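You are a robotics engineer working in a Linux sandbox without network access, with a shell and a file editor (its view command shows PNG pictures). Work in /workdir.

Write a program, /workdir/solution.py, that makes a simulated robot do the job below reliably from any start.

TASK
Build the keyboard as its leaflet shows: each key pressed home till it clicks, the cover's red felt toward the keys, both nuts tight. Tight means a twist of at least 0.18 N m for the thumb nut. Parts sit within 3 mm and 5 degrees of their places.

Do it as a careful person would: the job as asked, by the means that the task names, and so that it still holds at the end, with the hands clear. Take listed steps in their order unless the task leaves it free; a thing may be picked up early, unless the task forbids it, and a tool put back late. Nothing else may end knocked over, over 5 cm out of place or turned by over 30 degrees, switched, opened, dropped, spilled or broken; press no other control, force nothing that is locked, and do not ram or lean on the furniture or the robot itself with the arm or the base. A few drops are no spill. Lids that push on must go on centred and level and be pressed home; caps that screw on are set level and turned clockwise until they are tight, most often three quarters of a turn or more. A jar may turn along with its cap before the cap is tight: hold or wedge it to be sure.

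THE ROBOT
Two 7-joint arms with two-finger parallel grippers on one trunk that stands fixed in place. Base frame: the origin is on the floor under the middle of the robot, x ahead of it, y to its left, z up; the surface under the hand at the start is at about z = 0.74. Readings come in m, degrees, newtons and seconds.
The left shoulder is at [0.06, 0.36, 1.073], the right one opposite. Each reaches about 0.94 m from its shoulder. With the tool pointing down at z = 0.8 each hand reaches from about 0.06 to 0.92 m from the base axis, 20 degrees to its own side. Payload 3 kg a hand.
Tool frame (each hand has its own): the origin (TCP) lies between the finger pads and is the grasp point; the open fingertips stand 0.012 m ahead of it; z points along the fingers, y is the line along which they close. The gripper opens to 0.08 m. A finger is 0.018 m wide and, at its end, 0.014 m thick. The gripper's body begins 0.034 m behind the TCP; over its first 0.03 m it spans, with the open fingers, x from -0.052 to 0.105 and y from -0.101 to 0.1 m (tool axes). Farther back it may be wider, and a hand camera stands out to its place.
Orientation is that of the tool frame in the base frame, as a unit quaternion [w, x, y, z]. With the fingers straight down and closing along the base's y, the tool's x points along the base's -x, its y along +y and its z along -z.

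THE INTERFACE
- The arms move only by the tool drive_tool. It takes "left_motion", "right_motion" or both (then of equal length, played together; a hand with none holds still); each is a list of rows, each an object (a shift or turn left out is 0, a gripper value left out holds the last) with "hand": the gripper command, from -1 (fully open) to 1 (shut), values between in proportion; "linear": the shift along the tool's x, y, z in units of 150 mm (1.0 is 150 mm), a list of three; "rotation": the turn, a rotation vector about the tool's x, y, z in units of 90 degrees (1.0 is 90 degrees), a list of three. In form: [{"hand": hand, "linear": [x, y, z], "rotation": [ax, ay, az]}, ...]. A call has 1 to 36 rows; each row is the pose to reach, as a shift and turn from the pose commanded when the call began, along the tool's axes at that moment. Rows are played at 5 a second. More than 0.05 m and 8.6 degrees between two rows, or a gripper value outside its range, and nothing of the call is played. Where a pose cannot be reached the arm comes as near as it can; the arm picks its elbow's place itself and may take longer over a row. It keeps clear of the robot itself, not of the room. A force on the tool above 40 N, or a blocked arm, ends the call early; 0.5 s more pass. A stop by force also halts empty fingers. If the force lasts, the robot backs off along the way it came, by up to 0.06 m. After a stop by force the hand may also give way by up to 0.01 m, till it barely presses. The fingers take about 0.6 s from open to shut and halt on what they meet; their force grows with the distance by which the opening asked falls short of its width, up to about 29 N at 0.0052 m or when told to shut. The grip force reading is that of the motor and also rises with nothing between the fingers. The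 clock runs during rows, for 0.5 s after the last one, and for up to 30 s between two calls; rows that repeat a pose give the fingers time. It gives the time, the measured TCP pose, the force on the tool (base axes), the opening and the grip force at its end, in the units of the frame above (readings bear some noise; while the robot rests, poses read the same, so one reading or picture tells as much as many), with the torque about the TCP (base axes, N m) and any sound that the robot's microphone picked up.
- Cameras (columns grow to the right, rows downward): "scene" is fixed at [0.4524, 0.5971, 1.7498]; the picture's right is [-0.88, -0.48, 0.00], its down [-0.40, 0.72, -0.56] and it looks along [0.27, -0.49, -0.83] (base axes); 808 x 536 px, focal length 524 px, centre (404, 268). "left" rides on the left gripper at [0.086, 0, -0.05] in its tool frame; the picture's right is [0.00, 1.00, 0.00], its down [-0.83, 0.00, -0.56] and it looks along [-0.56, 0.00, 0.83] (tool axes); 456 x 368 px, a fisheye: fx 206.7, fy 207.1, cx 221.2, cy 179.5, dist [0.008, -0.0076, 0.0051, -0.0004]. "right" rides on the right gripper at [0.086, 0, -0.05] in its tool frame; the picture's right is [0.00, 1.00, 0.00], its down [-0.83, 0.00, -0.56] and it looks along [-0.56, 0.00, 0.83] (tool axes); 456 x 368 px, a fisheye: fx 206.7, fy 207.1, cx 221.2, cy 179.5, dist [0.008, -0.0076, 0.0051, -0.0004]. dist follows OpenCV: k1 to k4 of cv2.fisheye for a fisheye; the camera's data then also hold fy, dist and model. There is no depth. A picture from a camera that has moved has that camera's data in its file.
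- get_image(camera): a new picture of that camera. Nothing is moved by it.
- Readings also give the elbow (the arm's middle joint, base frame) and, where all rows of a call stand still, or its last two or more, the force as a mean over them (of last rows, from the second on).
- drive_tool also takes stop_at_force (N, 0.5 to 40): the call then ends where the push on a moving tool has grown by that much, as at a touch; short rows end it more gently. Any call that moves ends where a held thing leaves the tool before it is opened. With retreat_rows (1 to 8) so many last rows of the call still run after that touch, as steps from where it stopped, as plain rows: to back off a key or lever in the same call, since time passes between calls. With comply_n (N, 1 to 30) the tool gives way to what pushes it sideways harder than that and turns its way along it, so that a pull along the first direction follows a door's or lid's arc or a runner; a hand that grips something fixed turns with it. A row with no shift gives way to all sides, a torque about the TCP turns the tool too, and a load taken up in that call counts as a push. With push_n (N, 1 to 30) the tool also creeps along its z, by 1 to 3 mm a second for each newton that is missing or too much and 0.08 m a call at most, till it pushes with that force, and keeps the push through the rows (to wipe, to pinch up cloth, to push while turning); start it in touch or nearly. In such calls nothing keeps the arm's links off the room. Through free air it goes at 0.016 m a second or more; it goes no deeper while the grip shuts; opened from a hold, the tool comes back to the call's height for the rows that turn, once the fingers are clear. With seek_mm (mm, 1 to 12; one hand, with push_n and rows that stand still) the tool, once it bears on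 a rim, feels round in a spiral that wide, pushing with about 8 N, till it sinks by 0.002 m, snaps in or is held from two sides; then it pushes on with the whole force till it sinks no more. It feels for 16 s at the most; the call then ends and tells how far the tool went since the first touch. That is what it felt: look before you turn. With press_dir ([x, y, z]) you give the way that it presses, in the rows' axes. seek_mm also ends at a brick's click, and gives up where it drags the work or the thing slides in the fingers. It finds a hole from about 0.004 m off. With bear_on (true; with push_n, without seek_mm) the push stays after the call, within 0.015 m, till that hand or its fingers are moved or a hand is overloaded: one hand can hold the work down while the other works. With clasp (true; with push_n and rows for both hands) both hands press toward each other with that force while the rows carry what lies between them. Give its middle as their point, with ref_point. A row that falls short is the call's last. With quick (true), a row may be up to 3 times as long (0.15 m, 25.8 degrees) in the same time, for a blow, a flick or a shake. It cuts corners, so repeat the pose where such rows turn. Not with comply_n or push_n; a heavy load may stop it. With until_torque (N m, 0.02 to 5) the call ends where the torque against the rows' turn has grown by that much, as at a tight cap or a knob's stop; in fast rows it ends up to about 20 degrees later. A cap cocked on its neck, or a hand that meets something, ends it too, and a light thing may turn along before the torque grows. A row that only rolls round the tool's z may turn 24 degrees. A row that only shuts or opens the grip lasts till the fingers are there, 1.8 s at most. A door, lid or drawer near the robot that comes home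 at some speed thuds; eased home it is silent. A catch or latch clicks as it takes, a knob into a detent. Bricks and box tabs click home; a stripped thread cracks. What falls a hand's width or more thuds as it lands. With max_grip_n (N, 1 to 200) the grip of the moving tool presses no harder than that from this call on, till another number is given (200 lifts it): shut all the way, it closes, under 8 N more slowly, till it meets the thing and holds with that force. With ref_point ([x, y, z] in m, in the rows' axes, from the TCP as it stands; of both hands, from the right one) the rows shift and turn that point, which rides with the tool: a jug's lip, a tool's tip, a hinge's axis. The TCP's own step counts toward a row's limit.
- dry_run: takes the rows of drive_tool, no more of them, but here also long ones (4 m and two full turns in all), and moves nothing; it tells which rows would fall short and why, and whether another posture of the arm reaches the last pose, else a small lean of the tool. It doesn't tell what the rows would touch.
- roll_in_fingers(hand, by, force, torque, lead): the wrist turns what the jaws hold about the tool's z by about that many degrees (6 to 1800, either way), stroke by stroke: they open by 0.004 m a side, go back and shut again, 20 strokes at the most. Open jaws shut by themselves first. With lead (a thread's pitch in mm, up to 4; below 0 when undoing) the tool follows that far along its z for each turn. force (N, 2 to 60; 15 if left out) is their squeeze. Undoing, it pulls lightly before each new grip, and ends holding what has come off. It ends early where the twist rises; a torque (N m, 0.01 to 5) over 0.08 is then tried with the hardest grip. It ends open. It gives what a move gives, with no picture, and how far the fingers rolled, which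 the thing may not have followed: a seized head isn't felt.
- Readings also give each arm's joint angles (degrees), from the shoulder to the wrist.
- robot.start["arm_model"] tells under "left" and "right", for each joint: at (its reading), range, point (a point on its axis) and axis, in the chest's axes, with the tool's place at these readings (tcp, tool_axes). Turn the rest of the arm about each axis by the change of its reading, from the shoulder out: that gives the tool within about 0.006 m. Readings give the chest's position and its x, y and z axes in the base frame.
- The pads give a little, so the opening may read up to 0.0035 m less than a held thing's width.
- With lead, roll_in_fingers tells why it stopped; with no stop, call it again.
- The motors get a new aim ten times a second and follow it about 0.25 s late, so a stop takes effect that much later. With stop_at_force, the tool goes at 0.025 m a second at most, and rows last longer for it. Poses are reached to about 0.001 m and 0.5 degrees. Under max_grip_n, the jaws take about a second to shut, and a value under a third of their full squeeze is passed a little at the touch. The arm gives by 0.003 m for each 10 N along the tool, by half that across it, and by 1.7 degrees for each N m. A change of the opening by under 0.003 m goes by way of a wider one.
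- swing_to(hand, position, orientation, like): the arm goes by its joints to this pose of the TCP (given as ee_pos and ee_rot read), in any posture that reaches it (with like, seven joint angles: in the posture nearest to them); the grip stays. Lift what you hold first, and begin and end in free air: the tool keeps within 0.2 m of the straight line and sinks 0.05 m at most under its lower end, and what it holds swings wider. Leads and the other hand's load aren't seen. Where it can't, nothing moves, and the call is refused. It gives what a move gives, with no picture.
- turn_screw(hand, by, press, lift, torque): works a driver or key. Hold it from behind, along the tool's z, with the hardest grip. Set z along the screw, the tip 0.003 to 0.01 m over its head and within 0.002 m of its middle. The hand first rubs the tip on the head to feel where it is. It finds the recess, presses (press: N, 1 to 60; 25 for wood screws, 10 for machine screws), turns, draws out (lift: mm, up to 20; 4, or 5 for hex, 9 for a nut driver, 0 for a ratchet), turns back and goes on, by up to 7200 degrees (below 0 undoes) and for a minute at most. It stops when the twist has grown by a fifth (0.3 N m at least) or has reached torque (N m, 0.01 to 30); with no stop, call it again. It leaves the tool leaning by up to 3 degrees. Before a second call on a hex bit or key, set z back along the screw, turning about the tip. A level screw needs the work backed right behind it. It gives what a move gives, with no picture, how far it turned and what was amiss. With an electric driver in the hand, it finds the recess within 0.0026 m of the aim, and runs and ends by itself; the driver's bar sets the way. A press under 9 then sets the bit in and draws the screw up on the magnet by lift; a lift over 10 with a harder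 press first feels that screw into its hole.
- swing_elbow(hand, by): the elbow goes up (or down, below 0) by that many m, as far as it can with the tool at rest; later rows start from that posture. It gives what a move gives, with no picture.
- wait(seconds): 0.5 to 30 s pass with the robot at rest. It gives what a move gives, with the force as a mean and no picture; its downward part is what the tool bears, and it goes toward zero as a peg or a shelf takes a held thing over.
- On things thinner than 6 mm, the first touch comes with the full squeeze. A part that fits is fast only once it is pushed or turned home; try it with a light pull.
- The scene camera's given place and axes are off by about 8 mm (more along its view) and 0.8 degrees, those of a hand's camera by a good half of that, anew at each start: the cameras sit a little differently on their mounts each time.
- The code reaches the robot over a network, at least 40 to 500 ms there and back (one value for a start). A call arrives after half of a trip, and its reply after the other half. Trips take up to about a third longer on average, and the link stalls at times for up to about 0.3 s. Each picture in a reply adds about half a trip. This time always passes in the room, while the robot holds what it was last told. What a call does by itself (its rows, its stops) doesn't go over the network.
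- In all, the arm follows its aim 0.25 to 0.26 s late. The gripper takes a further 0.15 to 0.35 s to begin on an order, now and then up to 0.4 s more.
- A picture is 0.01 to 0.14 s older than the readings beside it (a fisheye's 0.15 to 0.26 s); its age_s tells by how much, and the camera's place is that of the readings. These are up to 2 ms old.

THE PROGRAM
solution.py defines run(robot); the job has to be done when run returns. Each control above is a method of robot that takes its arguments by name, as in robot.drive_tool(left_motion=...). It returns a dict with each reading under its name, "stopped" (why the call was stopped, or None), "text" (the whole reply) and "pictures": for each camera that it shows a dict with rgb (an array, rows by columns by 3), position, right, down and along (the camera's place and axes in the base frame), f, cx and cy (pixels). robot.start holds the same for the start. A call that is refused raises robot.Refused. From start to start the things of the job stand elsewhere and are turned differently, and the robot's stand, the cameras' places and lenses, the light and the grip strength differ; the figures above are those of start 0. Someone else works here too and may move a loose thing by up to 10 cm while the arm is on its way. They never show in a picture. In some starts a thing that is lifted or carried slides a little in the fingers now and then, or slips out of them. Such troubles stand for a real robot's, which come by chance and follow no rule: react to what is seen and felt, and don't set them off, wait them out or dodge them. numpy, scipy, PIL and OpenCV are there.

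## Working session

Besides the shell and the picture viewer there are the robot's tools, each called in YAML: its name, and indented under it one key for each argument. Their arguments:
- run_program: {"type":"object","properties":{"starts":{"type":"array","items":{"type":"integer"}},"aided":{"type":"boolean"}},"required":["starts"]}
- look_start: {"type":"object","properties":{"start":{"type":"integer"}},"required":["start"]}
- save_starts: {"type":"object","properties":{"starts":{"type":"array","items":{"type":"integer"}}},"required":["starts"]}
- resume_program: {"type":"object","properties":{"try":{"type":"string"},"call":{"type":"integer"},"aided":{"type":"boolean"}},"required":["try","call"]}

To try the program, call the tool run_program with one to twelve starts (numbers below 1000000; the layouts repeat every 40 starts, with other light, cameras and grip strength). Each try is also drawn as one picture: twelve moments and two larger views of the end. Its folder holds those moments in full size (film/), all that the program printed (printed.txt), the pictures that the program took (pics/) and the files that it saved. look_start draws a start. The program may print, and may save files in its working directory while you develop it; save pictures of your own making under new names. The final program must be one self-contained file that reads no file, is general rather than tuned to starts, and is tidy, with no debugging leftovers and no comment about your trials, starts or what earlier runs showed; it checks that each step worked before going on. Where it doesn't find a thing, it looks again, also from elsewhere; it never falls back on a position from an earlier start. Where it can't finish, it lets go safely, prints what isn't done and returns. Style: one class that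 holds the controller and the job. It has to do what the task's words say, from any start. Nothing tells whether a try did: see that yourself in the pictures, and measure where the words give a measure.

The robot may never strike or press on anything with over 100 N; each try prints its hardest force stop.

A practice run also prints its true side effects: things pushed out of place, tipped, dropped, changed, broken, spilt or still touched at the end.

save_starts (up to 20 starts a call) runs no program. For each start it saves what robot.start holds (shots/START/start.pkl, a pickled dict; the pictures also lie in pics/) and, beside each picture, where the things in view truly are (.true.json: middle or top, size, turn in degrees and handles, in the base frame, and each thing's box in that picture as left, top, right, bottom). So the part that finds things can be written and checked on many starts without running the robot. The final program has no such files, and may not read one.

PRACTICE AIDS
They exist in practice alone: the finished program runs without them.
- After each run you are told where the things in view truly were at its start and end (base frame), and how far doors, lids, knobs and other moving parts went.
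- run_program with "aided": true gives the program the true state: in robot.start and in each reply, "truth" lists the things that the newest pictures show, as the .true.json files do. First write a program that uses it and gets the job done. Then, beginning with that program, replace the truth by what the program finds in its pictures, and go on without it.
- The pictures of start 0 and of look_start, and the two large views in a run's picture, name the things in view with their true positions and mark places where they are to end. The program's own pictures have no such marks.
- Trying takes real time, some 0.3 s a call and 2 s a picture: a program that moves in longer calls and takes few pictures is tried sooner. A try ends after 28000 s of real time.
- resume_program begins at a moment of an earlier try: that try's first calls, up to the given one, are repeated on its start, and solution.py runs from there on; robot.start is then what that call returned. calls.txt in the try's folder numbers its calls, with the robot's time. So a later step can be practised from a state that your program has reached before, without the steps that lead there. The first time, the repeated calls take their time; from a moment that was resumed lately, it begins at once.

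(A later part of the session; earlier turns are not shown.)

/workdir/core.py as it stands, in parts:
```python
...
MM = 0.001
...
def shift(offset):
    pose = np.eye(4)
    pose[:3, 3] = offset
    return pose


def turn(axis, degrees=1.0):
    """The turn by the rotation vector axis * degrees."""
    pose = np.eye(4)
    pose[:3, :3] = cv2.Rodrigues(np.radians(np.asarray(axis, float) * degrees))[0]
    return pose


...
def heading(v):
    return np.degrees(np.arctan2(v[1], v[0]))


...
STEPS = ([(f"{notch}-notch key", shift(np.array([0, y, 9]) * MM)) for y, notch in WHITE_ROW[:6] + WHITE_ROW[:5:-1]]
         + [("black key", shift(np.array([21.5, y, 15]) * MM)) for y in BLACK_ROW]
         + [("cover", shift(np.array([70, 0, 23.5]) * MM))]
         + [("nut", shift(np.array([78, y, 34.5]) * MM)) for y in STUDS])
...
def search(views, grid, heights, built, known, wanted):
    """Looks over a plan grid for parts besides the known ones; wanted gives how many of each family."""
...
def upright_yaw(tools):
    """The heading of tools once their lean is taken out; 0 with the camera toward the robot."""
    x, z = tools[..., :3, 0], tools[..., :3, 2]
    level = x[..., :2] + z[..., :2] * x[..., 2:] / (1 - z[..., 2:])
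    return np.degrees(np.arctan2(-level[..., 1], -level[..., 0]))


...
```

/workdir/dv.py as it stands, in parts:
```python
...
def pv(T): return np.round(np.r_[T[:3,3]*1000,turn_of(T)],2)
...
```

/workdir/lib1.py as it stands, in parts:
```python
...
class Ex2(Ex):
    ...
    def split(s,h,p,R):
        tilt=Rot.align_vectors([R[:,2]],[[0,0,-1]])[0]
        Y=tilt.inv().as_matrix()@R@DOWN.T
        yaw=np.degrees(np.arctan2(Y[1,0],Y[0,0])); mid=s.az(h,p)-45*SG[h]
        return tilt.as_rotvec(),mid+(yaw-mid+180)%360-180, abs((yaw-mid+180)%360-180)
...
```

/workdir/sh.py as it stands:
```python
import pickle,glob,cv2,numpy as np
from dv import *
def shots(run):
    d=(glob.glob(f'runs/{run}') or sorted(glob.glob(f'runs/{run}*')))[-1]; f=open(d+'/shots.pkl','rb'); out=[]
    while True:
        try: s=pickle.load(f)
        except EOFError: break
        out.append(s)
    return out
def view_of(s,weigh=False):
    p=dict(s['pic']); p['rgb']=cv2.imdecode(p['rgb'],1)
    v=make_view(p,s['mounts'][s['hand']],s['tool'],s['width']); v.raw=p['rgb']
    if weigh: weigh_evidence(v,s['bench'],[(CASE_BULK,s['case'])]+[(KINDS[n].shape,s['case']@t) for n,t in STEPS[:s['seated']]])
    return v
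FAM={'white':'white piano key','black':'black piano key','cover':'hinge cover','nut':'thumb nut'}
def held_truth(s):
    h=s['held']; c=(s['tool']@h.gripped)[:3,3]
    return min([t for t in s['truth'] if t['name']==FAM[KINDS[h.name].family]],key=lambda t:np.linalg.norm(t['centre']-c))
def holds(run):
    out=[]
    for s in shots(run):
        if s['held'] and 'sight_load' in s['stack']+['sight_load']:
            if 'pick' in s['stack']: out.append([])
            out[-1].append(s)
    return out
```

```bash
cd /workdir && cat > b8.py <<'E'
from sh import *
import re
# per attempt: estimate errors of case (true from whites) and of the held key at the hover picture
for r in sys.argv[1:]:
    S=shots(r); L=open(f'runs/{r}/log.txt').read().split('\n')
    W=[]
    for s in S:
        if s['seated']>=8 and s['seated']<13 and s['truth']:
            w=[t['centre'] for t in s['truth'] if t['name']=='white piano key']
            if len(w)==8: W.append(np.mean(w,0))
    c=np.mean(W,0); print(r,'true centre',np.round(c*1000,2),'bench',pv(S[-1]['bench']))
    byn={s['n']:s for s in S}
    for i,l in enumerate(L):
        if 'sight_seat =' in l:
            n=int(re.search(r'#(\d+)',l)[1]); s=byn[n]
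            if s['held'].name!='black key': continue
            d=np.array([*map(float,re.search(r'None \[(.*?)\]',l)[1].split())]); C=s['bench']@shift(d[:3]*MM)@turn(d[3:])
            fh=L[i-1]; e=re.search(r'\| d \[(.*?)\] yaw (\S+) tilt (\S+)',fh); 
            res='-'
            for m in L[i+1:i+9]:
                if 'picture' in m or 'lower_in =' in m or 'SETB' in m: break
                if 'STOP' in m and res=='-': res=re.search(r'\] \[(.*?)\]',m)[1].split(); 
            if res=='-': continue
            seat=STEPS[s['seated']][1]
            print(f"  #{n} {s['hand'][0]} y{seat[1,3]*1000:.0f} yaw{upright_yaw(s['tool']):.0f} case dy {(C[1,3]-c[1])*1000:.1f} dx {(C[0,3]-c[0])*1000:.1f} cyaw {heading(C[:3,0]):.1f} key d[{' '.join(e[1].split())}] {e[2]} {e[3]} sup {fh.split('fit_held')[1].split('[')[0].strip()} stop y {float(res[1])-(c[1]+seat[1,3])*1000:.1f} z {res[2]} {'MISS' if float(res[2])>814 else ''}")
E
python3 b8.py 019_start18 019_start35 019_start4 019_start10 2>&1 | cut -c1-150
```

```text
019_start18 true centre [660.  -21.5 775. ] bench [660.47 -20.82 765.88   0.     0.     0.08]
  #653 r y70 yaw-179 case dy 0.8 dx 0.8 cyaw -0.0 key d[0.5 0.3 -0.7] -0 0/0 sup 0.79 stop y 0.5 z 812.5 
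  #661 r y70 yaw180 case dy 0.5 dx 0.5 cyaw -0.0 key d[0.2 -0.2 -0.6] -0 1/0 sup 0.80 stop y 0.2 z 815.8 MISS
  #668 r y70 yaw-180 case dy 0.6 dx 0.5 cyaw -0.0 key d[0.4 0.3 -0.7] 0 0/0 sup 0.81 stop y 0.5 z 812.5 
  #709 r y0 yaw-0 case dy 1.2 dx 0.6 cyaw 0.2 key d[0.2 1.1 -0.4] -0 0/3 sup 0.57 stop y 0.1 z 814.8 MISS
  #718 r y0 yaw0 case dy 1.4 dx 0.4 cyaw 0.2 key d[0.6 1.5 -0.3] 0 0/2 sup 0.68 stop y 0.3 z 814.8 MISS
  #728 r y0 yaw0 case dy 1.3 dx 0.4 cyaw 0.2 key d[0.7 0.4 -0.4] 0 0/2 sup 0.56 stop y 0.5 z 814.7 MISS
  #735 r y0 yaw0 case dy 1.2 dx 0.5 cyaw 0.2 key d[0.5 0.8 0.3] 0 1/2 sup 0.59 stop y -0.9 z 811.9 
  #853 r y-47 yaw-180 case dy 0.6 dx 1.2 cyaw 0.1 key d[0.4 0.2 -0.7] 0 0/1 sup 0.84 stop y 0.6 z 815.6 MISS
  #859 r y-47 yaw-180 case dy 0.7 dx 1.1 cyaw 0.1 key d[1.1 0.6 -0.7] 1 1/0 sup SLID 0.81 stop y 0.5 z 815.2 MISS
  #865 r y-47 yaw180 case dy 0.5 dx 1.0 cyaw 0.1 key d[0.8 0.6 -0.6] -0 1/0 sup 0.83 stop y 1.4 z 815.8 MISS
  #871 r y-47 yaw180 case dy 0.7 dx 1.2 cyaw 0.1 key d[0.8 0.8 -1.] -0 0/1 sup 0.86 stop y -0.8 z 811.9 
  #920 r y47 yaw-180 case dy 0.6 dx 0.8 cyaw 0.3 key d[1.1 -0.4 -0.8] 0 0/0 sup SLID 0.81 stop y 0.3 z 815.2 MISS
  #927 r y47 yaw-180 case dy 0.7 dx 1.1 cyaw 0.3 key d[0.9 0.2 -0.6] 0 0/0 sup 0.80 stop y 0.9 z 815.6 MISS
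  #935 r y47 yaw-180 case dy 0.6 dx 1.1 cyaw 0.2 key d[1.2 0.1 -0.4] 0 0/0 sup 0.80 stop y 1.0 z 815.2 MISS
  #941 r y47 yaw-180 case dy 0.7 dx 1.1 cyaw 0.3 key d[1.6 -0.2 -0.4] 0 0/0 sup 0.78 stop y -0.6 z 811.6 
  #986 r y-24 yaw0 case dy 1.2 dx 0.6 cyaw 0.2 key d[1. 1.1 -0.3] -1 0/0 sup 0.56 stop y 0.0 z 811.9 
019_start35 true centre [710.   28.5 775. ] bench [710.11  27.55 766.01   0.     0.01   0.37]
  #691 l y70 yaw1 case dy -0.4 dx 1.0 cyaw 0.3 key d[1.1 -0.5 0.2] -0 0/1 sup 0.64 stop y -0.1 z 811.7 
  #733 r y0 yaw0 case dy -0.8 dx 0.4 cyaw 0.2 key d[-0.3 -0.1 0.6] 0 0/1 sup 0.57 stop y -1.0 z 811.8 
  #774 r y-47 yaw-180 case dy -2.1 dx -2.0 cyaw 0.3 key d[-1.3 -1.9 -0.2] 0 0/1 sup 0.79 stop y -0.6 z 815.9 MISS
  #780 r y-47 yaw-180 case dy -2.0 dx -2.1 cyaw 0.3 key d[-1.1 -1.6 0.5] -1 0/1 sup 0.81 stop y -0.9 z 815.8 MISS
  #790 r y-47 yaw-179 case dy -1.7 dx -2.0 cyaw 0.2 key d[-0.9 -1.6 0.6] -0 0/0 sup 0.79 stop y 0.6 z 811.5 
  #833 l y47 yaw0 case dy -0.5 dx 0.9 cyaw 0.3 key d[0.1 -0.2 0.2] 0 0/5 sup 0.54 stop y 0.0 z 815.8 MISS
  #841 l y47 yaw1 case dy -0.6 dx 0.6 cyaw 0.3 key d[0. -0.6 -0.1] 1 0/4 sup 0.54 stop y 0.6 z 815.5 MISS
  #851 l y47 yaw0 case dy -0.7 dx 0.6 cyaw 0.3 key d[0.1 -0.6 -0.3] 0 0/4 sup 0.51 stop y 0.2 z 815.4 MISS
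  #857 l y47 yaw0 case dy -0.7 dx 0.8 cyaw 0.3 key d[0.7 -0.8 -0.] 1 1/4 sup 0.63 stop y -0.8 z 812.5 
  #1067 r y-24 yaw0 case dy -0.9 dx 0.1 cyaw 0.3 key d[-0.3 0.3 -0.5] 0 0/0 sup 0.35 stop y -0.8 z 811.3 
019_start4 true centre [660. -22. 775.] bench [659.36 -21.47 765.98   0.01   0.    -0.42]
  #669 r y70 yaw180 case dy 1.1 dx -2.4 cyaw -0.5 key d[-0.7 -0. -0.2] -0 1/0 sup 0.54 stop y 0.6 z 814.7 MISS
  #676 r y70 yaw180 case dy 0.9 dx -1.9 cyaw -0.4 key d[-1.4 0.3 -0.8] -0 0/0 sup 0.67 stop y 0.2 z 811.3 
  #720 l y0 yaw-0 case dy 0.5 dx -0.1 cyaw -0.3 key d[-0.4 0.7 0.4] -0 0/2 sup 0.66 stop y -0.4 z 812.4 
  #766 r y-47 yaw180 case dy 0.9 dx -0.9 cyaw -0.5 key d[-0.6 0.5 -0.4] -0 0/1 sup 0.51 stop y 1.0 z 815.2 MISS
  #773 r y-47 yaw180 case dy 1.0 dx -1.3 cyaw -0.5 key d[0.3 -0.5 -0.6] -1 0/1 sup 0.54 stop y 1.4 z 815.2 MISS
  #779 r y-47 yaw179 case dy 0.8 dx -0.9 cyaw -0.5 key d[0.6 -0.7 0.4] -1 1/0 sup 0.53 stop y 1.9 z 818.6 MISS
  #789 r y-47 yaw-180 case dy 0.7 dx -0.9 cyaw -0.4 key d[5.8 -1.6 5.1] 0 0/3 sup 0.58 stop y 1.8 z 818.6 MISS
  #840 r y-47 yaw-180 case dy 1.2 dx -1.0 cyaw -0.6 key d[0.8 -0.9 -0.2] -0 0/1 sup 0.55 stop y 1.8 z 815.6 MISS
  #849 r y-47 yaw180 case dy 1.0 dx -1.0 cyaw -0.5 key d[0.5 -0.7 -0.8] -0 1/1 sup 0.51 stop y 0.8 z 816.1 MISS
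  #856 r y-47 yaw180 case dy 0.8 dx -1.1 cyaw -0.5 key d[-0.7 -0.2 -0.3] 0 0/0 sup SLID 0.41 stop y 1.4 z 815.7 MISS
  #862 r y-47 yaw179 case dy 0.9 dx -1.4 cyaw -0.4 key d[-1.2 -1. -0.4] 0 0/0 sup 0.59 stop y 0.4 z 811.6 
  #947 l y47 yaw-0 case dy 0.4 dx -0.3 cyaw -0.3 key d[-0.8 -0.3 -0.3] -0 0/0 sup 0.63 stop y 0.9 z 815.6 MISS
  #955 l y47 yaw-0 case dy 0.4 dx -0.6 cyaw -0.3 key d[0.4 0.4 0.1] -0 0/0 sup 0.66 stop y -0.4 z 811.7 
  #1049 r y-24 yaw-0 case dy 0.7 dx -0.8 cyaw -0.4 key d[-1.1 -0. -0.1] -0 1/1 sup 0.39 stop y 1.0 z 816.1 MISS
  #1059 r y-24 yaw-1 case dy 0.6 dx -0.8 cyaw -0.4 key d[-1.2 -0.1 -0.6] 0 0/1 sup 0.40 stop y 0.6 z 812.3 
019_start10 true centre [709.49  28.67 775.  ] bench [710.43  28.02 765.98   0.01   0.01  -0.23]
  #1064 l y70 yaw-180 case dy -0.0 dx -0.7 cyaw -0.2 key d[-1.2 -0.6 -0.1] 0 0/0 sup 0.72 stop y 0.3 z 815.4 MISS
  #1073 l y70 yaw-180 case dy 0.1 dx -1.1 cyaw -0.4 key d[0.1 0.1 -0.1] 0 0/0 sup 0.81 stop y 0.3 z 815.3 MISS
  #1080 l y70 yaw180 case dy 0.1 dx -0.7 cyaw -0.4 key d[-0.5 -0.3 -0.1] -1 0/0 sup 0.81 stop y 1.1 z 815. MISS
  #1088 l y70 yaw179 case dy 0.2 dx -0.5 cyaw -0.1 key d[-0.1 0.1 -0.3] 0 0/1 sup 0.62 stop y -0.7 z 811.9 
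  #1338 l y0 yaw-0 case dy -0.2 dx 1.3 cyaw -0.2 key d[0.4 0.1 0.1] -0 0/1 sup 0.62 stop y -0.6 z 812.4 
  #1561 r y-47 yaw-0 case dy -0.5 dx 1.5 cyaw -0.1 key d[1.6 0.3 -0.3] -0 0/1 sup 0.73 stop y 0.0 z 812.5 
```

```bash
cd /workdir && W=150 ./lg 019_start9 760 1030 | grep -E "fit_held|STOP|HEARD|SETBACK|lower_in|choose|inspect =" | grep -v snap | head -60; echo; W=170 ./lg 019_start4 1470 1540 a | grep -v picture | head -50
```

```text
 1250.4 #767 fit_held 0.57 [0.7 0.2 0 0 0.1 0] | d [0.9 0.5 0.1] yaw 1 tilt 17/16
 1250.4 #767 lower_in [21.5 47 15 0 0 0]
 1255.3 #769  l 11 q [590 -45.8 839.9] yaw -84 lean 8 F [0.1, -0.2, -0.1] M -0.01 w 9.6 j5 -15 HEARD thud 
 1260.8 #773 fit_held 0.22 [0.1 0 0 0 0 0] | d [-2 -0.3 7.6] yaw -0 tilt 0/2
 1263.2 #774  l 6 sf [679 123.4 822.1] yaw -0 lean 2 F [-0.2, 0.8, 2.3] M -0.04 w 9.6 j5 6 STOP row 3 (left hand): force
 1267.3 #778 fit_held 0.22 [0 0.1 0 0 0 0] | d [-1.4 -0.2 8.4] yaw 0 tilt 0/2
 1273.7 #781  l 10 sf [678.3 126 815.2] yaw 0 lean 7 F [0.5, -0.4, 0.8] M -0.02 w 9.6 j5 5 STOP row 9 (left hand): force
 1277.9 #785 fit_held SLID 0.46 [-5.9 -0.2 -0.3 0 -7 0.1] | d [-7.3 0.2 7.9] yaw 0 tilt 7/2
 1281.7 #788 fit_held 0.34 [0.5 0.1 0 0 0 0] | d [-6.6 -0.6 8.8] yaw 0 tilt 1/4
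 1284.9 #789  l 6 sf [684.5 127.4 820.5] yaw 1 lean 1 F [0.6, 1.4, 1.0] M 0.01 w 9.6 j5 7 STOP row 6 (left hand): force
 1289.0 #793 fit_held 0.29 [0.3 -0.1 0 0 0 0] | d [-6.7 0.2 9.1] yaw 0 tilt 0/4
 1291.8 #794  l 6 sf [685.1 126.6 822.7] yaw 0 lean 5 F [-0.2, 1.3, 0.1] M -0.01 w 9.5 j5 7 STOP row 3 (left hand): force
 1294.9 #796 SETBACK in lower_in: the black key does not go into its place
 1319.0 #808  l 11 q [459.5 462.4 936.4] yaw -29 lean 3 F [2.7, -1.4, -2.5] M 0.0 w 0.0 j5 -13 HEARD thud STOP row 5 (left hand): the held thing left 
 1319.0 #808 SETBACK in set_down: the black key left the fingers
 1336.0 #822 inspect = None <black key [795 -343.5 754.8 0 0 -31.9] sc 0.85 b 0.56 in 0.98 ar 0.00 ld 0.09 riv | d [1 0.5 -0.2] yaw 0 tilt 0/0> cpu 3
 1350.8 #831 inspect = None <black key [453.4 471.4 746.7 -91.2 3 -2.3] sc 0.93 b 0.68 in 0.94 ar 0.12 ld 0.10 riv | d [0.4 0.4 0.7] yaw -177 tilt 91/
 1381.9 #850 inspect = None <black key [455.5 458.6 746 -89.7 -9.5 9.5] sc 0.94 b 0.72 in 0.89 ar 0.16 ld 0.10 riv | d [0.5 0.6 0] yaw -180 tilt 90/90
 1414.7 #871 inspect = None <black key [455.3 444.4 746.2 -91.4 2.5 -2.4] sc 0.85 b 0.61 in 0.96 ar 0.15 ld 0.10 riv | d [0.3 0.4 0.2] yaw 180 tilt 91
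 1446.0 #891 inspect = None <black key [457.1 431.8 746 12.6 -121 -121] sc 0.84 b 0.64 in 0.87 ar 0.20 ld 0.23 riv | d [0.1 0.8 0] yaw -0 tilt 90/90> 
 1446.0 #892 choose_move = <move left [461.7 432.8 755] yaw 12 lean 8 op 46 tw 0 n 3 cost 6.5 -> [542.7 436 766.9] yaw -30 lean 8> cpu 5
 1468.3 #901 fit_held 0.34 [0.1 0 0.6 0 0 0] | d [0.1 0.6 0.2] yaw -0 tilt 90/90
 1472.5 #904 fit_held 0.35 [0.2 -0.1 0.4 0 -0.1 -0.1] | d [0.3 0.3 -0.3] yaw 119 tilt 90/90
 1477.2 #906  l 12 sf [543.1 433.8 766.6] yaw -30 lean 8 F [-0.8, 0.1, 0.8] M -0.01 w 29.1 j5 -2 STOP row 9 (left hand): force
 1492.9 #918 inspect = None <black key [537.6 437.6 758 -87.9 22.9 -22.9] sc 0.84 b 0.62 in 0.92 ar 0.18 ld 0.05 riv | d [-0.4 0.6 0] yaw -178 tilt 90
 1492.9 #919 choose_move = <move left [537.7 437.7 769.3] yaw -119 lean 31 op 80 tw 0 n 2 cost 5.7 -> [548 432.9 770.9] yaw -30 lean 45> 
 1516.4 #932 fit_held 0.70 [0.1 -0.6 -0.7 0 0 0.1] | d [-0.5 -0.5 0.6] yaw -7 tilt 90/90
 1521.6 #935 fit_held 0.63 [0 -0.8 -1.1 0.2 0.1 0.2] | d [0.3 -0.3 -0.3] yaw -0 tilt 14/14
 1526.5 #937  l 12 sf [546.5 433.1 771.4] yaw -30 lean 45 F [-0.7, 0.0, 0.0] M 0.02 w 76.5 j5 -13 STOP row 10 (left hand): force
 1537.1 #947 inspect = None <black key [540.2 436.8 766.9 0 -0.1 60] sc 0.67 b 0.52 in 0.83 ar 0.31 ld 0.08 riv | d [-0.8 0.8 -0.1] yaw 0 tilt 0/0> cp
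 1537.1 #948 choose_move = <move left [538.2 433.3 779.8] yaw 60 lean 0 op 27 tw 0 n 1 cost 2.2 -> [677.7 126.6 793.8] yaw 0 lean 0> 
 1558.0 #959 fit_held 0.81 [0.5 0.4 0 -0.1 0 -0.1] | d [-0.3 0.5 -0.4] yaw -0 tilt 0/0
 1558.0 #959 lower_in [21.5 47 15 0 0 0]
 1565.8 #964 fit_held 0.61 [-0.1 0.5 0 0 0 -0.1] | d [0.6 0.1 -0.1] yaw 0 tilt 0/0
 1579.4 #971  l 25 sf [673.3 125.8 811.8] yaw 0 lean 7 F [0.3, -0.5, -0.7] M 0.01 w 11.4 j5 5 STOP row 15 (left hand): force
 1581.8 #972  l 11 sf [676.3 125.4 808.3] yaw 0 lean 1 F [0.1, 0.0, -0.6] M -0.04 w 11.4 j5 6 STOP row 9 (left hand): force
 1581.8 #972 lower_in = 0.0144 
 1596.3 #980 choose_move = <move right [776.6 -332.1 768.8] yaw -32 lean 8 op 27 tw 0 n 1 cost 3.6 -> [660.6 55.4 794.9] yaw 0 lean 8> 
 1611.7 #990 fit_held 0.34 [0.1 0 0 0 -0.1 0] | d [0.5 -0.5 -0.6] yaw 0 tilt 0/1
 1611.7 #990 lower_in [21.5 -23.5 15 0 0 0]
 1619.8 #995 fit_held SLID 0.57 [-1.1 0.5 -1.6 0 6.8 -0.2] | d [-0.7 0.7 -2.5] yaw 0 tilt 7/1
 1623.6 #998 fit_held 0.54 [-0.3 -0.1 -0.1 0 0 0] | d [-1.3 -0.3 -2.3] yaw -1 tilt 0/8
 1631.9 #1004  r 10 sf [659.5 56.1 816] yaw 0 lean 22 F [-0.7, -0.3, 0.1] M 0.0 w 11.1 j5 -72 STOP row 3 (right hand): force
 1636.1 #1008 fit_held 0.42 [-0.2 -0.1 -0.1 0 0 0] | d [-1 0.4 -2.2] yaw -1 tilt 0/7
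 1641.4 #1011  r 10 sf [659.7 56.3 816.1] yaw 0 lean 22 F [-0.3, -0.3, 0.4] M 0.02 w 11.1 j5 -72 STOP row 3 (right hand): force
 1645.6 #1015 fit_held SLID 0.57 [-7.4 -0.3 -2.1 0 6.2 0.1] | d [-7.5 -0.1 -4] yaw 0 tilt 6/8
 1649.5 #1018 fit_held 0.48 [-0.3 -0.3 -0.1 0 -0.1 0.1] | d [-7.3 -0.6 -5.1] yaw 0 tilt 0/13
 1656.8 #1023  r 10 sf [665.4 57.6 816.8] yaw 0 lean 28 F [-0.4, -0.3, 0.2] M 0.03 w 11.1 j5 -78 STOP row 3 (right hand): force
 1661.0 #1027 fit_held 0.54 [-0.1 -0.3 0 0 0 0.1] | d [-7.7 0 -4.8] yaw -1 tilt 0/13
 1661.0 #1027 SETBACK in lower_in: the black key sits too deep in the fingers

 2447.6 #1470  r 2 [] [735.1 -89.2 813.9] yaw 134 lean 37 F [0.6, 0.6, 0.0] M 0.0 w 34.2 j5 -26 
 2448.8 #1471  r 1 ['max_grip_n'] [734.8 -89.6 813.8] yaw 134 lean 37 F [-3.7, -3.0, 0.6] M 0.02 w 4.3 j5 -26 
 2451.4 #1472  r 35 ['until_torque'] [736.3 -86.5 813.4] yaw 108 lean 37 F [-0.9, 0.5, 0.6] M -0.01 w 0.0 j5 -23 STOP row 11 (right hand): the held thing left the tool; t
 2452.8 #1473  r 1 [] [736.4 -86.3 813.1] yaw 108 lean 37 F [-0.6, 0.2, 1.3] M 0.01 w 34.0 j5 -23 
 2454.1 #1474  r 3 q [734.3 -86.8 812.4] yaw 135 lean 38 F [-0.5, 0.7, -0.1] M 0.04 w 34.0 j5 -24 
 2455.0 #1475  r 2 [] [735.4 -88.6 813.7] yaw 134 lean 37 F [-0.4, -0.6, 0.4] M -0.01 w 34.0 j5 -24 
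 2456.2 #1476  r 1 ['max_grip_n'] [735.1 -87.8 814.4] yaw 134 lean 37 F [-1.7, 1.4, 1.6] M 0.01 w 0.0 j5 -24 
 2463.8 #1477  r 35 ['until_torque'] [742.6 -89.6 815.9] yaw 35 lean 38 F [2.4, 2.8, 2.5] M -0.02 w 0.0 j5 -4 
 2465.4 #1478  r 1 [] [742.3 -89.8 816] yaw 34 lean 38 F [-0.1, -0.7, -0.2] M 0.0 w 34.1 j5 -4 
 2467.3 #1479  r 6 q [734.2 -86.3 814.2] yaw 134 lean 38 F [-0.3, 0.0, -0.3] M 0.01 w 34.1 j5 -26 
 2468.2 #1480  r 2 [] [735.1 -89 813.2] yaw 135 lean 38 F [1.0, -0.2, 1.1] M -0.05 w 34.1 j5 -26 
 2469.4 #1481  r 1 ['max_grip_n'] [735 -88.5 814.2] yaw 135 lean 38 F [-1.2, 1.0, 3.2] M -0.03 w 0.0 j5 -26 
 2477.0 #1482  r 35 ['until_torque'] [741 -87 815.4] yaw 34 lean 38 F [2.5, 6.0, 1.8] M -0.03 w 0.0 j5 -7 
 2478.6 #1483  r 1 [] [740.5 -86.9 815.5] yaw 35 lean 38 F [0.0, 0.2, -0.8] M 0.01 w 34.0 j5 -7 
 2480.6 #1484  r 6 q [732.3 -90.2 812.6] yaw 134 lean 37 F [-0.3, 0.2, 0.8] M -0.02 w 34.0 j5 -27 
 2481.6 #1485  r 2 [] [734 -88.8 812.8] yaw 134 lean 37 F [-0.3, -0.4, 0.2] M 0.0 w 34.0 j5 -27 
 2483.0 #1486  r 1 ['max_grip_n'] [734.1 -88.3 813.2] yaw 134 lean 37 F [-2.1, 1.5, 0.4] M 0.02 w 0.0 j5 -27 
 2490.5 #1487  r 35 ['until_torque'] [742.1 -87.8 814.9] yaw 34 lean 38 F [2.9, 4.7, 2.3] M 0.04 w 0.0 j5 -8 
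 2492.1 #1488  r 1 [] [741.6 -87.8 814.9] yaw 34 lean 38 F [-0.5, -1.1, -0.2] M 0.01 w 34.1 j5 -8 
 2494.1 #1489  r 6 q [733.2 -87.8 813.7] yaw 134 lean 38 F [0.7, -0.2, 0.7] M -0.03 w 34.1 j5 -27 
 2495.0 #1490  r 2 [] [733.8 -88.3 812.7] yaw 134 lean 38 F [0.0, 0.3, 0.1] M -0.01 w 34.1 j5 -27 
 2496.0 #1491  r 2 [] [734.7 -89.1 812.7] yaw 135 lean 37 F [0.8, 0.9, 0.4] M 0.01 w 34.1 j5 -27 
 2497.2 #1492  r 1 ['max_grip_n'] [734.6 -88.5 813.5] yaw 135 lean 37 F [-2.5, 1.4, 1.5] M -0.05 w 0.3 j5 -27 
 2504.7 #1493  r 35 ['until_torque'] [741.3 -87.3 814.7] yaw 35 lean 38 F [4.0, 5.3, 1.4] M 0.03 w 0.3 j5 -8 
 2506.8 #1494  r 1 [] [741.8 -87.9 814.8] yaw 35 lean 38 F [-0.2, -0.1, 0.4] M 0.01 w 33.9 j5 -8 
 2507.7 #1495  r 6 q [738.4 -84.3 810.2] yaw 44 lean 37 F [0.0, 0.0, 0.1] M -0.03 w 33.9 j5 -15 STOP row 2 (right hand): the force on the tool passed its limit at 40 N (t
 2507.7 #1496 SETBACK in screw_down: the robot refused a move (row 1 steps farther than a row can; nothing moved)
 2507.7 #1496 recover the robot refused a move (row 1 steps farther than a row can
 2509.7 #1497  r 5 q [738.5 -84.4 849.4] yaw 44 lean 37 F [-0.1, 0.3, 0.1] M -0.01 w 33.9 j5 -14 
 2512.1 #1499  r 8 q [639.8 77.4 893.2] yaw 15 lean 0 F [0.0, -0.3, 0.5] M 0.04 w 33.9 j5 -7 
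 2513.7 #1500  r 1 [] [639.7 77.4 893.2] yaw 15 lean 0 F [0.0, 0.2, -0.9] M 0.0 w 80.3 j5 -7 
 2517.0 #1504  r 7 q [642.1 -75.2 891.4] yaw -15 lean 0 F [0.0, 0.5, -0.2] M -0.01 w 80.3 j5 -2 
 2518.1 #1506 look_for_missing 
 2518.1 #1506 inspect <nut [737.5 -90.8 800.4 0 0.1 -0.5] PERCHED sc 0.00 b 0.00 in 0.80 ar 0.00 ld 0.00 riv | d [40.5 -32.8 -1.6] yaw 79 tilt 0/180>
 2524.7 #1508  r 7 q [799.9 -59.8 872.4] yaw -15 lean 12 F [-0.4, 0.1, 0.0] M 0.02 w 80.3 j5 -7 
 2527.9 #1512  r 6 q [783.6 -127.7 851.1] yaw 15 lean 0 F [-0.2, -0.5, 0.1] M 0.0 w 80.3 j5 -6 
 2539.6 #1516  r 6 q [742.9 -91.2 869.1] yaw -0 lean 24 F [1.1, -0.7, 0.0] M 0.0 w 80.3 j5 -15 
 2544.4 #1520  r 14 q [745 -9.7 860.9] yaw 120 lean 0 F [0.0, -0.2, -0.8] M 0.0 w 80.3 j5 -24 
 2545.4 #1522 find_perched = <nut [696.1 -56.6 802 0.1 176.9 5.4] PERCHED sc 0.80 b 0.70 in 0.00 ar 0.00 ld 0.00 riv | d [-0.9 1.4 0] yaw -100 tilt 175/180> cpu 8
 2545.4 #1522 inspect = None <nut [696.1 -56.6 802 0.1 176.9 5.4] PERCHED sc 0.80 b 0.70 in 0.00 ar 0.00 ld 0.00 riv | d [-0.9 1.4 0] yaw -100 tilt 175/180> cpu 35
 2579.5 #1523  r 17 q [382.3 -481.2 998.8] yaw 0 lean 0 F [0.7, 0.3, -0.2] M 0.0 w 80.3 j5 6 
 2579.5 #1524 choose_move = <move left [695.3 -52.4 812.5] yaw -87 lean 35 op 41 tw 0 n 3 cost 8.8 -> [606 187.9 769.6] yaw 60 lean 52> cpu 10
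 2579.5 #1524 pick <nut [696.1 -56.6 802 0.1 176.9 5.4] PERCHED sc 0.80 b 0.70 in 0.00 ar 0.00 ld 0.00 riv | d [-0.9 1.4 0] yaw -100 tilt 175/180> <move left [695.3 -52.4
 2583.7 #1525  l 17 q [695.1 -53.2 867.6] yaw -88 lean 35 F [-0.7, -0.4, 0.3] M 0.0 w 79.7 j5 85 
 2584.7 #1527 confirm = [0.1 0.1 0 0 0 0] 
 2586.5 #1528  l 1 [] [695.2 -53.1 867.6] yaw -87 lean 35 F [-0.3, -0.3, -0.7] M 0.0 w 40.9 j5 85 
 2590.3 #1529  l 16 sf [694.7 -52.6 812.6] yaw -87 lean 35 F [-1.0, 0.1, 0.7] M -0.01 w 40.9 j5 90 
 2591.4 #1530  l 1 ['max_grip_n'] [694.7 -52.6 812.6] yaw -87 lean 35 F [-0.3, 0.0, 0.7] M 0.02 w 25.1 j5 90 
 2593.8 #1531  l 9 sf [694.8 -52.9 826.5] yaw -88 lean 35 F [-0.6, -0.1, -0.5] M -0.01 w 25.1 j5 89 
 2595.4 #1532  l 5 q [694.6 -52.8 867.8] yaw -87 lean 35 F [0.4, -0.5, 0.4] M 0.01 w 25.1 j5 85 
```

```bash
cd /workdir && grep -n -E "do_step nut" runs/019_start4/log.txt | cut -c1-60; W=150 ./lg 019_start4 1310 1470 a | grep -v -E "picture|inspect <|pick <" | awk 'NR<45 || NR%6==0' | head -75
```

```text
1141: 1802.6 #1110 do_step nut [78.  70.5 34.5  0.   0.   0.
1371: 2199.3 #1337 do_step nut [ 78.  -70.5  34.5   0.    0.
 2149.4 #1310  r 1 [] [738.8 49.4 808.9] yaw 40 lean 7 F [0.4, -1.3, 0.1] M -0.02 w 32.7 j5 -7 
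 2151.2 #1311  r 6 q [736.5 51.9 809.5] yaw 139 lean 7 F [-0.7, 0.1, -0.6] M 0.03 w 32.7 j5 -18 
 2152.2 #1312  r 2 [] [737.4 50.6 809.7] yaw 139 lean 7 F [-0.1, 0.4, 0.4] M 0.01 w 32.7 j5 -19 
 2153.4 #1313  r 1 ['max_grip_n'] [737.2 49.9 809.8] yaw 139 lean 7 F [-3.6, -4.1, 2.2] M -0.02 w 24.5 j5 -19 
 2160.9 #1314  r 35 ['until_torque'] [738.7 49.2 809.4] yaw 39 lean 7 F [0.5, -1.1, 0.3] M 0.02 w 23.8 j5 -7 
 2162.1 #1315  r 1 [] [738.6 49.4 809.4] yaw 39 lean 7 F [0.1, -0.5, -0.1] M -0.01 w 32.7 j5 -7 
 2163.9 #1316  r 6 q [736.4 51.1 809.1] yaw 139 lean 7 F [-0.4, 0.0, -0.9] M 0.02 w 32.7 j5 -19 
 2164.9 #1317  r 2 [] [736.4 51 809] yaw 139 lean 7 F [-0.2, 0.8, -0.2] M -0.01 w 32.7 j5 -19 
 2165.9 #1318  r 2 [] [737.3 50.5 810.1] yaw 139 lean 7 F [0.0, 0.3, -0.1] M 0.01 w 32.7 j5 -19 
 2167.0 #1319  r 1 ['max_grip_n'] [737.4 49.8 810.3] yaw 139 lean 7 F [-3.6, -3.3, 2.6] M -0.04 w 24.4 j5 -19 
 2173.9 #1320  r 35 ['until_torque'] [738.3 49.2 810.3] yaw 91 lean 7 F [3.4, 0.0, -0.2] M -0.18 w 23.6 j5 -13 STOP row 18 (right hand): the torque gr
 2175.4 #1321  r 1 [] [738.3 49.2 810.2] yaw 91 lean 7 F [-0.2, -0.6, 0.2] M -0.03 w 32.7 j5 -13 
 2176.8 #1322  r 4 q [737 49.8 810.5] yaw 139 lean 7 F [0.1, 0.1, 0.4] M 0.02 w 32.7 j5 -19 
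 2177.7 #1323  r 2 [] [737.8 50.8 810.4] yaw 139 lean 7 F [0.7, -0.8, 0.2] M -0.03 w 32.7 j5 -18 
 2178.7 #1324  r 2 [] [737.6 50.7 809.3] yaw 139 lean 7 F [-0.2, 0.4, -0.4] M 0.01 w 32.7 j5 -19 
 2179.9 #1325  r 1 ['max_grip_n'] [737.6 50.2 809] yaw 139 lean 7 F [-4.9, -4.2, 1.6] M -0.13 w 23.8 j5 -18 
 2182.0 #1326  r 35 ['until_torque'] [738.4 49.4 808.9] yaw 127 lean 7 F [-2.8, -2.0, 2.2] M -0.07 w 23.6 j5 -17 STOP row 5 (right hand): the torque g
 2183.2 #1327  r 1 [] [738.3 49.4 808.8] yaw 128 lean 7 F [0.2, -0.2, 0.1] M -0.02 w 32.7 j5 -17 
 2184.2 #1328  r 2 q [738.9 49.6 809] yaw 139 lean 7 F [0.2, 0.2, 0.9] M 0.02 w 32.7 j5 -18 
 2185.1 #1329  r 2 [] [737.6 50.6 809.2] yaw 139 lean 7 F [0.2, 0.2, -0.1] M 0.02 w 32.7 j5 -18 
 2186.3 #1330  r 1 ['max_grip_n'] [737.3 50.3 809.2] yaw 139 lean 7 F [-3.8, -3.3, 2.1] M -0.01 w 24.7 j5 -18 
 2188.0 #1331  r 35 ['until_torque'] [738.3 49.7 808.9] yaw 128 lean 7 F [-1.9, -1.2, 1.0] M 0.09 w 23.3 j5 -17 STOP row 6 (right hand): the torque gr
 2189.6 #1332  r 1 [] [738.3 49.7 809] yaw 128 lean 7 F [-0.3, -0.1, 0.0] M -0.02 w 32.6 j5 -17 
 2191.1 #1333  r 5 q [739.3 49.6 838.6] yaw 128 lean 7 F [0.6, -0.7, -0.3] M 0.0 w 32.6 j5 -17 
 2191.1 #1333 screw_down = <nut [737 49 800.6 0.3 0.1 -0.4] PERCHED sc 0.00 b 0.00 in 0.80 ar 0.00 ld 0.00 riv | d [-2 -2 -22.4] yaw 38 tilt 0/3> 
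 2191.1 #1333 press nut [78 70.5 34.5 0 0 0] 7
 2192.4 #1334  r 1 [] [739.3 49.6 838.6] yaw 128 lean 7 F [-0.2, -0.2, -0.3] M 0.02 w 0.0 j5 -17 
 2194.7 #1335  r 8 q [736.6 48.7 835.1] yaw 180 lean 0 F [0.8, -0.7, -0.2] M 0.02 w 0.0 j5 -27 
 2197.8 #1336  r 14 sf [735.8 49 820.2] yaw 180 lean 0 F [-0.1, 0.2, -0.1] M 0.02 w 0.0 j5 -27 STOP row 12 (right hand): force
 2199.3 #1337  r 5 q [735.6 49.3 849.5] yaw 180 lean 0 F [0.6, -0.9, 0.8] M -0.02 w 0.0 j5 -27 
 2199.3 #1337 press = 0.0007 
 2199.3 #1337 do_step nut [78 -70.5 34.5 0 0 0]
 2202.1 #1339  r 10 q [767.1 -270.8 840.6] yaw 150 lean 24 F [1.0, -0.1, 0.2] M 0.0 w 0.0 j5 -44 
 2203.7 #1340  r 5 q [765.8 -269 786.6] yaw 150 lean 24 F [-0.9, 0.3, 0.5] M 0.01 w 0.0 j5 -47 
 2205.3 #1341  r 1 [] [765.8 -269 786.7] yaw 150 lean 24 F [-0.4, -0.4, 0.0] M 0.0 w 79.9 j5 -47 
 2208.4 #1345  r 6 q [739.5 -336.4 818.1] yaw 135 lean 0 F [-0.4, 0.9, 0.0] M 0.0 w 79.9 j5 -21 
 2209.5 #1347 inspect = None <nut [820.9 -350 758.4 0 0 90] sc 1.02 b 0.76 in 1.00 ar 0.28 ld 0.31 riv | d [-1.1 0 0.4] yaw 89 tilt 0/0> cpu 4
 2209.5 #1348 choose_move = <move right [818.8 -350.2 770.6] yaw 4 lean 31 op 41 tw 0 n 1 cost 2.4 -> [736.5 -94.1 812.2] yaw 105 lean 31> 
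 2216.2 #1349  r 5 q [740 -336.9 840.4] yaw 135 lean 0 F [0.3, -1.0, -0.3] M -0.01 w 79.9 j5 -20 
 2219.8 #1350  r 15 q [809.4 -349.7 840.6] yaw 5 lean 31 F [-0.1, -0.6, -1.0] M 0.01 w 79.9 j5 13 
 2221.3 #1351  r 5 q [807.3 -350.5 823.8] yaw 4 lean 31 F [0.2, 0.1, 0.2] M 0.01 w 79.9 j5 13 
 2222.4 #1353 confirm = [0 0 0 0 0 0] 
 2224.0 #1354  r 1 [] [807.3 -350.5 824] yaw 4 lean 31 F [0.1, -0.1, -0.2] M 0.05 w 41.0 j5 13 
 2227.8 #1355  r 16 sf [818.8 -349.6 771.6] yaw 4 lean 31 F [0.4, -0.2, 0.4] M -0.01 w 41.0 j5 12 
 2232.6 #1360 fit_held 0.56 [0.1 0 0.1 0 0 0] | d [-1 0.1 -1] yaw 3 tilt 0/3
 2240.8 #1365 sight_seat = None [0.9 1.9 0.1 0 0.1 0] 
 2250.4 #1371  r 2 [] [736.5 -87.4 827.4] yaw 105 lean 37 F [-0.9, 0.4, 0.1] M -0.01 w 25.1 j5 -0 
 2260.2 #1378 fit_held 0.42 [-0.1 0 -0.1 0 0 0] | d [2.2 -9.1 -1.1] yaw 3 tilt 0/5
 2269.7 #1382 lower_in = 0.0068 cpu 5
 2278.6 #1386  r 10 q [736.9 -88.3 819.2] yaw 134 lean 38 F [1.0, -1.0, 0.1] M 0.0 w 34.4 j5 -18 
 2290.0 #1392  r 2 [] [733.9 -88.4 818.7] yaw 135 lean 37 F [-0.3, 1.1, 0.4] M -0.01 w 34.0 j5 -21 
 2302.9 #1398  r 2 [] [734.1 -88 818.8] yaw 134 lean 37 F [-0.4, 0.5, 0.5] M 0.03 w 34.2 j5 -22 
 2314.2 #1404  r 2 [] [734.4 -88.5 818.5] yaw 135 lean 38 F [-0.7, -0.7, 0.3] M -0.01 w 34.0 j5 -23 
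 2326.4 #1410  r 2 [] [734.6 -88.4 817.5] yaw 135 lean 38 F [-1.1, -0.1, 0.4] M 0.0 w 34.0 j5 -27 
 2343.5 #1416  r 13 ['quick', 'until_torque'] [740.1 -93.8 818.5] yaw -45 lean 38 F [1.9, -1.8, 1.3] M 0.0 w 0.0 j5 31 
 2355.2 #1422  r 13 ['quick', 'until_torque'] [741.5 -94.8 816.7] yaw -45 lean 38 F [2.6, -2.4, 0.7] M 0.01 w 0.0 j5 32 
 2366.8 #1428  r 1 [] [740.7 -93.1 815.6] yaw -46 lean 37 F [0.0, 0.4, -0.5] M 0.02 w 34.3 j5 29 
 2380.1 #1434  r 10 q [736.6 -87.1 814.9] yaw 135 lean 37 F [0.9, -0.3, 1.0] M -0.03 w 33.8 j5 -25 
 2391.1 #1440  r 9 q [733.6 -81.9 814] yaw 134 lean 36 F [-0.3, -0.3, -0.2] M 0.01 w 34.3 j5 -24 
 2404.1 #1446  r 1 [] [741.6 -89.3 815.1] yaw 35 lean 38 F [0.1, 1.2, -0.3] M -0.02 w 34.2 j5 -2 
 2413.1 #1452  r 13 ['quick', 'until_torque'] [735.6 -85.8 815.1] yaw 100 lean 37 F [-0.5, 0.8, 1.2] M 0.02 w 0.0 j5 -24 STOP row 4 (right hand): the 
 2420.9 #1458  r 1 [] [735.3 -87.2 813.9] yaw 114 lean 38 F [0.0, -1.0, 0.5] M 0.0 w 34.0 j5 -23 
 2435.7 #1464  r 2 [] [735.3 -89 814.1] yaw 134 lean 37 F [-0.9, -0.6, -0.3] M -0.04 w 33.8 j5 -26 
 2447.6 #1470  r 2 [] [735.1 -89.2 813.9] yaw 134 lean 37 F [0.6, 0.6, 0.0] M 0.0 w 34.2 j5 -26 
```

```bash
cd /workdir && W=150 ./lg 019_start4 1358 1418 a | grep -v -E "picture|inspect <|pick <" | head -62 | cut -c1-140; cat b2.py; python3 b2.py 019_start4#1365 019_start4#1378 019_start9#990 019_start9#995 019_start9#773 019_start0#961
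```

```text
 2231.5 #1358  r 5 q [805.1 -351.2 826.3] yaw 4 lean 31 F [-0.2, 0.0, 0.6] M -0.03 w 25.1 j5 12 
 2232.6 #1360 fit_held 0.56 [0.1 0 0.1 0 0 0] | d [-1 0.1 -1] yaw 3 tilt 0/3
 2232.6 #1360 lower_in [78 -70.5 34.5 0 0 0]
 2235.2 #1361  r 5 q [756.1 -350.7 837.1] yaw 4 lean 31 F [0.4, -0.6, -0.4] M 0.04 w 25.1 j5 13 
 2238.1 #1362  r 12 q [687.2 -94 839.1] yaw 105 lean 32 F [-0.5, 0.7, -0.3] M 0.01 w 25.1 j5 -2 
 2239.7 #1363  r 5 q [736.4 -94.5 835.3] yaw 105 lean 31 F [0.2, 0.3, -0.6] M 0.02 w 25.1 j5 -3 
 2240.8 #1365 fit_held SLID 0.43 [-7.9 0 0.5 0 6.2 0] | d [2.6 -8.5 -0.4] yaw 3 tilt 6/2
 2240.8 #1365 sight_seat = None [0.9 1.9 0.1 0 0.1 0] 
 2243.8 #1366  r 5 q [736.7 -87.5 837.8] yaw 105 lean 38 F [1.3, 0.0, 0.3] M 0.0 w 25.1 j5 0 
 2244.8 #1368 fit_held 0.34 [0 0 0 0 0 0] | d [2.6 -9.1 -1.3] yaw 3 tilt 0/7
 2244.8 #1368 sight_seat = None [0.8 1.7 0.1 0 0.1 -0.1] 
 2248.5 #1369  r 8 sf [737.4 -86.8 827.3] yaw 105 lean 38 F [-1.0, -0.4, 0.0] M 0.0 w 25.1 j5 -0 
 2249.5 #1370  r 2 [] [737.1 -86.7 826.3] yaw 105 lean 38 F [0.3, 1.1, -1.3] M 0.02 w 25.1 j5 -0 
 2250.4 #1371  r 2 [] [736.5 -87.4 827.4] yaw 105 lean 37 F [-0.9, 0.4, 0.1] M -0.01 w 25.1 j5 -0 
 2251.4 #1372  r 2 [] [736.6 -87.5 826.2] yaw 105 lean 37 F [0.3, -0.2, 0.5] M 0.01 w 25.1 j5 -0 
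 2254.6 #1373  r 19 sf [736 -87 820.3] yaw 105 lean 37 F [-0.3, 0.1, 0.7] M -0.01 w 25.0 j5 -1 STOP row 13 (right hand): force
 2256.0 #1374  r 11 sf [736 -87 820.3] yaw 105 lean 37 F [0.1, -0.3, 0.1] M -0.01 w 25.0 j5 -1 STOP row 4 (right hand): force
 2257.6 #1375  r 5 q [736.3 -87.5 835.7] yaw 105 lean 37 F [-0.4, 0.0, 1.3] M 0.0 w 25.0 j5 -0 
 2259.2 #1376  r 5 q [737.2 -87.3 837.2] yaw 104 lean 37 F [0.9, -0.5, -1.1] M -0.03 w 25.0 j5 0 
 2260.2 #1378 fit_held 0.42 [-0.1 0 -0.1 0 0 0] | d [2.2 -9.1 -1.1] yaw 3 tilt 0/5
 2260.2 #1378 sight_seat = None [0.8 1.9 0.1 0 0.1 -0.1] 
 2263.9 #1379  r 8 sf [736.3 -86.3 826.7] yaw 104 lean 37 F [0.5, -0.3, -0.2] M 0.0 w 25.0 j5 -0 
 2264.9 #1380  r 2 [] [736.9 -87.1 826.5] yaw 104 lean 37 F [0.9, -0.5, 0.5] M 0.0 w 25.0 j5 -0 
 2268.3 #1381  r 20 sf [736.2 -87.3 819.8] yaw 104 lean 37 F [0.3, -0.6, 1.0] M 0.0 w 25.0 j5 -0 STOP row 14 (right hand): force
 2269.7 #1382  r 10 sf [736.2 -87.4 819.5] yaw 104 lean 37 F [-0.6, -0.1, -0.5] M -0.01 w 25.0 j5 -0 STOP row 5 (right hand): force
 2269.7 #1382 lower_in = 0.0068 cpu 5
 2269.7 #1382 screw_down [78 -70.5 34.5 0 0 0] 0.0068
 2269.7 #1382 turning_range = [-150, 30] 
 2271.2 #1383  r 1 ['max_grip_n'] [736.2 -87.4 819.5] yaw 104 lean 37 F [0.1, -0.7, -0.1] M -0.03 w 25.2 j5 -0 
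 2274.0 #1384  r 11 ['quick', 'until_torque'] [739.4 -93.3 819.3] yaw -45 lean 38 F [0.0, 0.2, -0.1] M 0.02 w 23.3 j5 42 
 2275.5 #1385  r 1 [] [739.4 -93.4 819.3] yaw -45 lean 38 F [0.1, -0.6, -0.1] M -0.04 w 34.4 j5 42 
 2278.6 #1386  r 10 q [736.9 -88.3 819.2] yaw 134 lean 38 F [1.0, -1.0, 0.1] M 0.0 w 34.4 j5 -18 
 2279.5 #1387  r 2 [] [734.5 -88.3 819.3] yaw 134 lean 38 F [0.4, -1.0, 0.2] M 0.03 w 34.4 j5 -18 
 2281.5 #1388  r 1 ['max_grip_n'] [734.1 -88 818.9] yaw 134 lean 38 F [0.3, 0.3, -0.7] M 0.04 w 0.2 j5 -18 
 2284.7 #1389  r 13 ['quick', 'until_torque'] [740 -92.9 819.8] yaw -45 lean 38 F [-0.2, 0.2, 0.2] M 0.04 w 0.2 j5 36 
 2285.9 #1390  r 1 [] [740 -93.1 819.8] yaw -45 lean 38 F [0.4, 0.6, 1.0] M 0.01 w 34.0 j5 36 
 2289.0 #1391  r 10 q [736.4 -88.8 819.6] yaw 134 lean 38 F [0.5, -0.3, 0.1] M 0.01 w 34.0 j5 -20 
 2290.0 #1392  r 2 [] [733.9 -88.4 818.7] yaw 135 lean 37 F [-0.3, 1.1, 0.4] M -0.01 w 34.0 j5 -21 
 2292.2 #1393  r 1 ['max_grip_n'] [733.9 -88.6 818.6] yaw 135 lean 37 F [0.5, -0.4, -0.1] M 0.03 w 0.0 j5 -21 
 2295.4 #1394  r 13 ['quick', 'until_torque'] [741 -93 819.2] yaw -46 lean 37 F [0.7, 0.6, 0.7] M 0.02 w 0.0 j5 33 
 2296.5 #1395  r 1 [] [740.8 -92.8 818.3] yaw -45 lean 37 F [-1.0, -0.1, -0.3] M -0.02 w 34.2 j5 33 
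 2300.2 #1396  r 10 q [735 -90 817.9] yaw 135 lean 37 F [-0.9, 0.9, 0.3] M -0.01 w 34.2 j5 -22 
 2301.9 #1397  r 2 [] [735.6 -88.2 817.9] yaw 135 lean 38 F [-0.7, -0.4, 0.5] M -0.01 w 34.2 j5 -22 
 2302.9 #1398  r 2 [] [734.1 -88 818.8] yaw 134 lean 37 F [-0.4, 0.5, 0.5] M 0.03 w 34.2 j5 -22 
 2303.8 #1399  r 2 [] [735.1 -88.5 817.9] yaw 135 lean 38 F [0.2, -0.9, 0.3] M -0.04 w 34.2 j5 -22 
 2305.8 #1400  r 1 ['max_grip_n'] [735 -88.4 817.8] yaw 135 lean 38 F [-0.7, 1.2, -0.5] M -0.01 w 0.0 j5 -22 
 2309.0 #1401  r 13 ['quick', 'until_torque'] [740.3 -93.5 818.6] yaw -45 lean 38 F [1.6, -1.3, 1.4] M -0.01 w 0.0 j5 34 
 2310.2 #1402  r 1 [] [740 -92.7 818.3] yaw -45 lean 38 F [0.9, -0.3, -0.1] M 0.0 w 34.0 j5 34 
 2313.2 #1403  r 10 q [735.2 -89.8 817.4] yaw 135 lean 38 F [0.2, -0.8, 0.2] M 0.01 w 34.0 j5 -23 
 2314.2 #1404  r 2 [] [734.4 -88.5 818.5] yaw 135 lean 38 F [-0.7, -0.7, 0.3] M -0.01 w 34.0 j5 -23 
 2316.2 #1405  r 1 ['max_grip_n'] [734.4 -88.5 818.2] yaw 135 lean 38 F [-0.2, 0.0, -0.9] M 0.01 w 0.8 j5 -23 
 2319.9 #1406  r 13 ['quick', 'until_torque'] [740.1 -93.9 818.6] yaw -45 lean 38 F [1.4, -3.4, 1.7] M -0.03 w 0.1 j5 32 
 2321.4 #1407  r 1 [] [740.3 -93.7 818.6] yaw -45 lean 38 F [0.0, 0.7, 0.8] M -0.01 w 34.0 j5 32 
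 2324.5 #1408  r 10 q [734.6 -87.1 816.9] yaw 135 lean 39 F [0.7, -0.1, 0.1] M 0.0 w 34.0 j5 -26 
 2325.4 #1409  r 2 [] [735.2 -87.7 817.6] yaw 134 lean 38 F [-0.2, -0.6, 0.2] M 0.02 w 34.0 j5 -27 
 2326.4 #1410  r 2 [] [734.6 -88.4 817.5] yaw 135 lean 38 F [-1.1, -0.1, 0.4] M 0.0 w 34.0 j5 -27 
 2328.6 #1411  r 1 ['max_grip_n'] [734.7 -88.4 817.4] yaw 135 lean 38 F [1.1, 0.2, 0.0] M 0.03 w 0.0 j5 -27 
 2331.8 #1412  r 13 ['quick', 'until_torque'] [740.4 -94.8 817.7] yaw -45 lean 38 F [0.0, -2.4, 1.4] M 0.02 w 0.0 j5 30 
 2332.9 #1413  r 1 [] [740.4 -93.5 816.5] yaw -45 lean 38 F [-0.5, -0.4, -0.7] M -0.01 w 34.3 j5 30 
 2336.6 #1414  r 10 q [734.3 -88 816.9] yaw 135 lean 38 F [-0.3, -0.1, -0.2] M -0.04 w 34.3 j5 -27 
 2339.9 #1415  r 1 ['max_grip_n'] [734.6 -88 817.9] yaw 135 lean 38 F [-0.4, 0.1, 0.3] M 0.02 w 0.0 j5 -27 
 2343.5 #1416  r 13 ['quick', 'until_torque'] [740.1 -93.8 818.5] yaw -45 lean 38 F [1.9, -1.8, 1.3] M 0.0 w 0.0 j5 31 
from sh import *
ims=[];cache={}
def built(s): return assembled([(CASE,np.eye(4))]+[(KINDS[n].shape,t) for n,t in STEPS[:s['seated']]])
for a in sys.argv[1:]:
    r,n=a.split('#'); r=r if '_' in r else '017_start'+r
    if r not in cache: cache[r]={s['n']:s for s in shots(r)}
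    s=cache[r][int(n)]; v=view_of(s); h=s['held']; k=KINDS[h.name]
    P=v.tool@fit_held(v,h.name,h.gripped)[0]; B=built(s); bl=[(k.shape,P)]
    C=fit([v],B,s['case'],(3,3,.25,.2,.2,1),(6,4,3,2,1.5),bl,prior=s['bench'])
    ims.append(draw(v,[(k.shape,P),(B,C,bl)],f=3,gamma=.6,crop=(P[:3,3]-[0,0,.018],100),text=a))
save('a',grid(ims,2))
```

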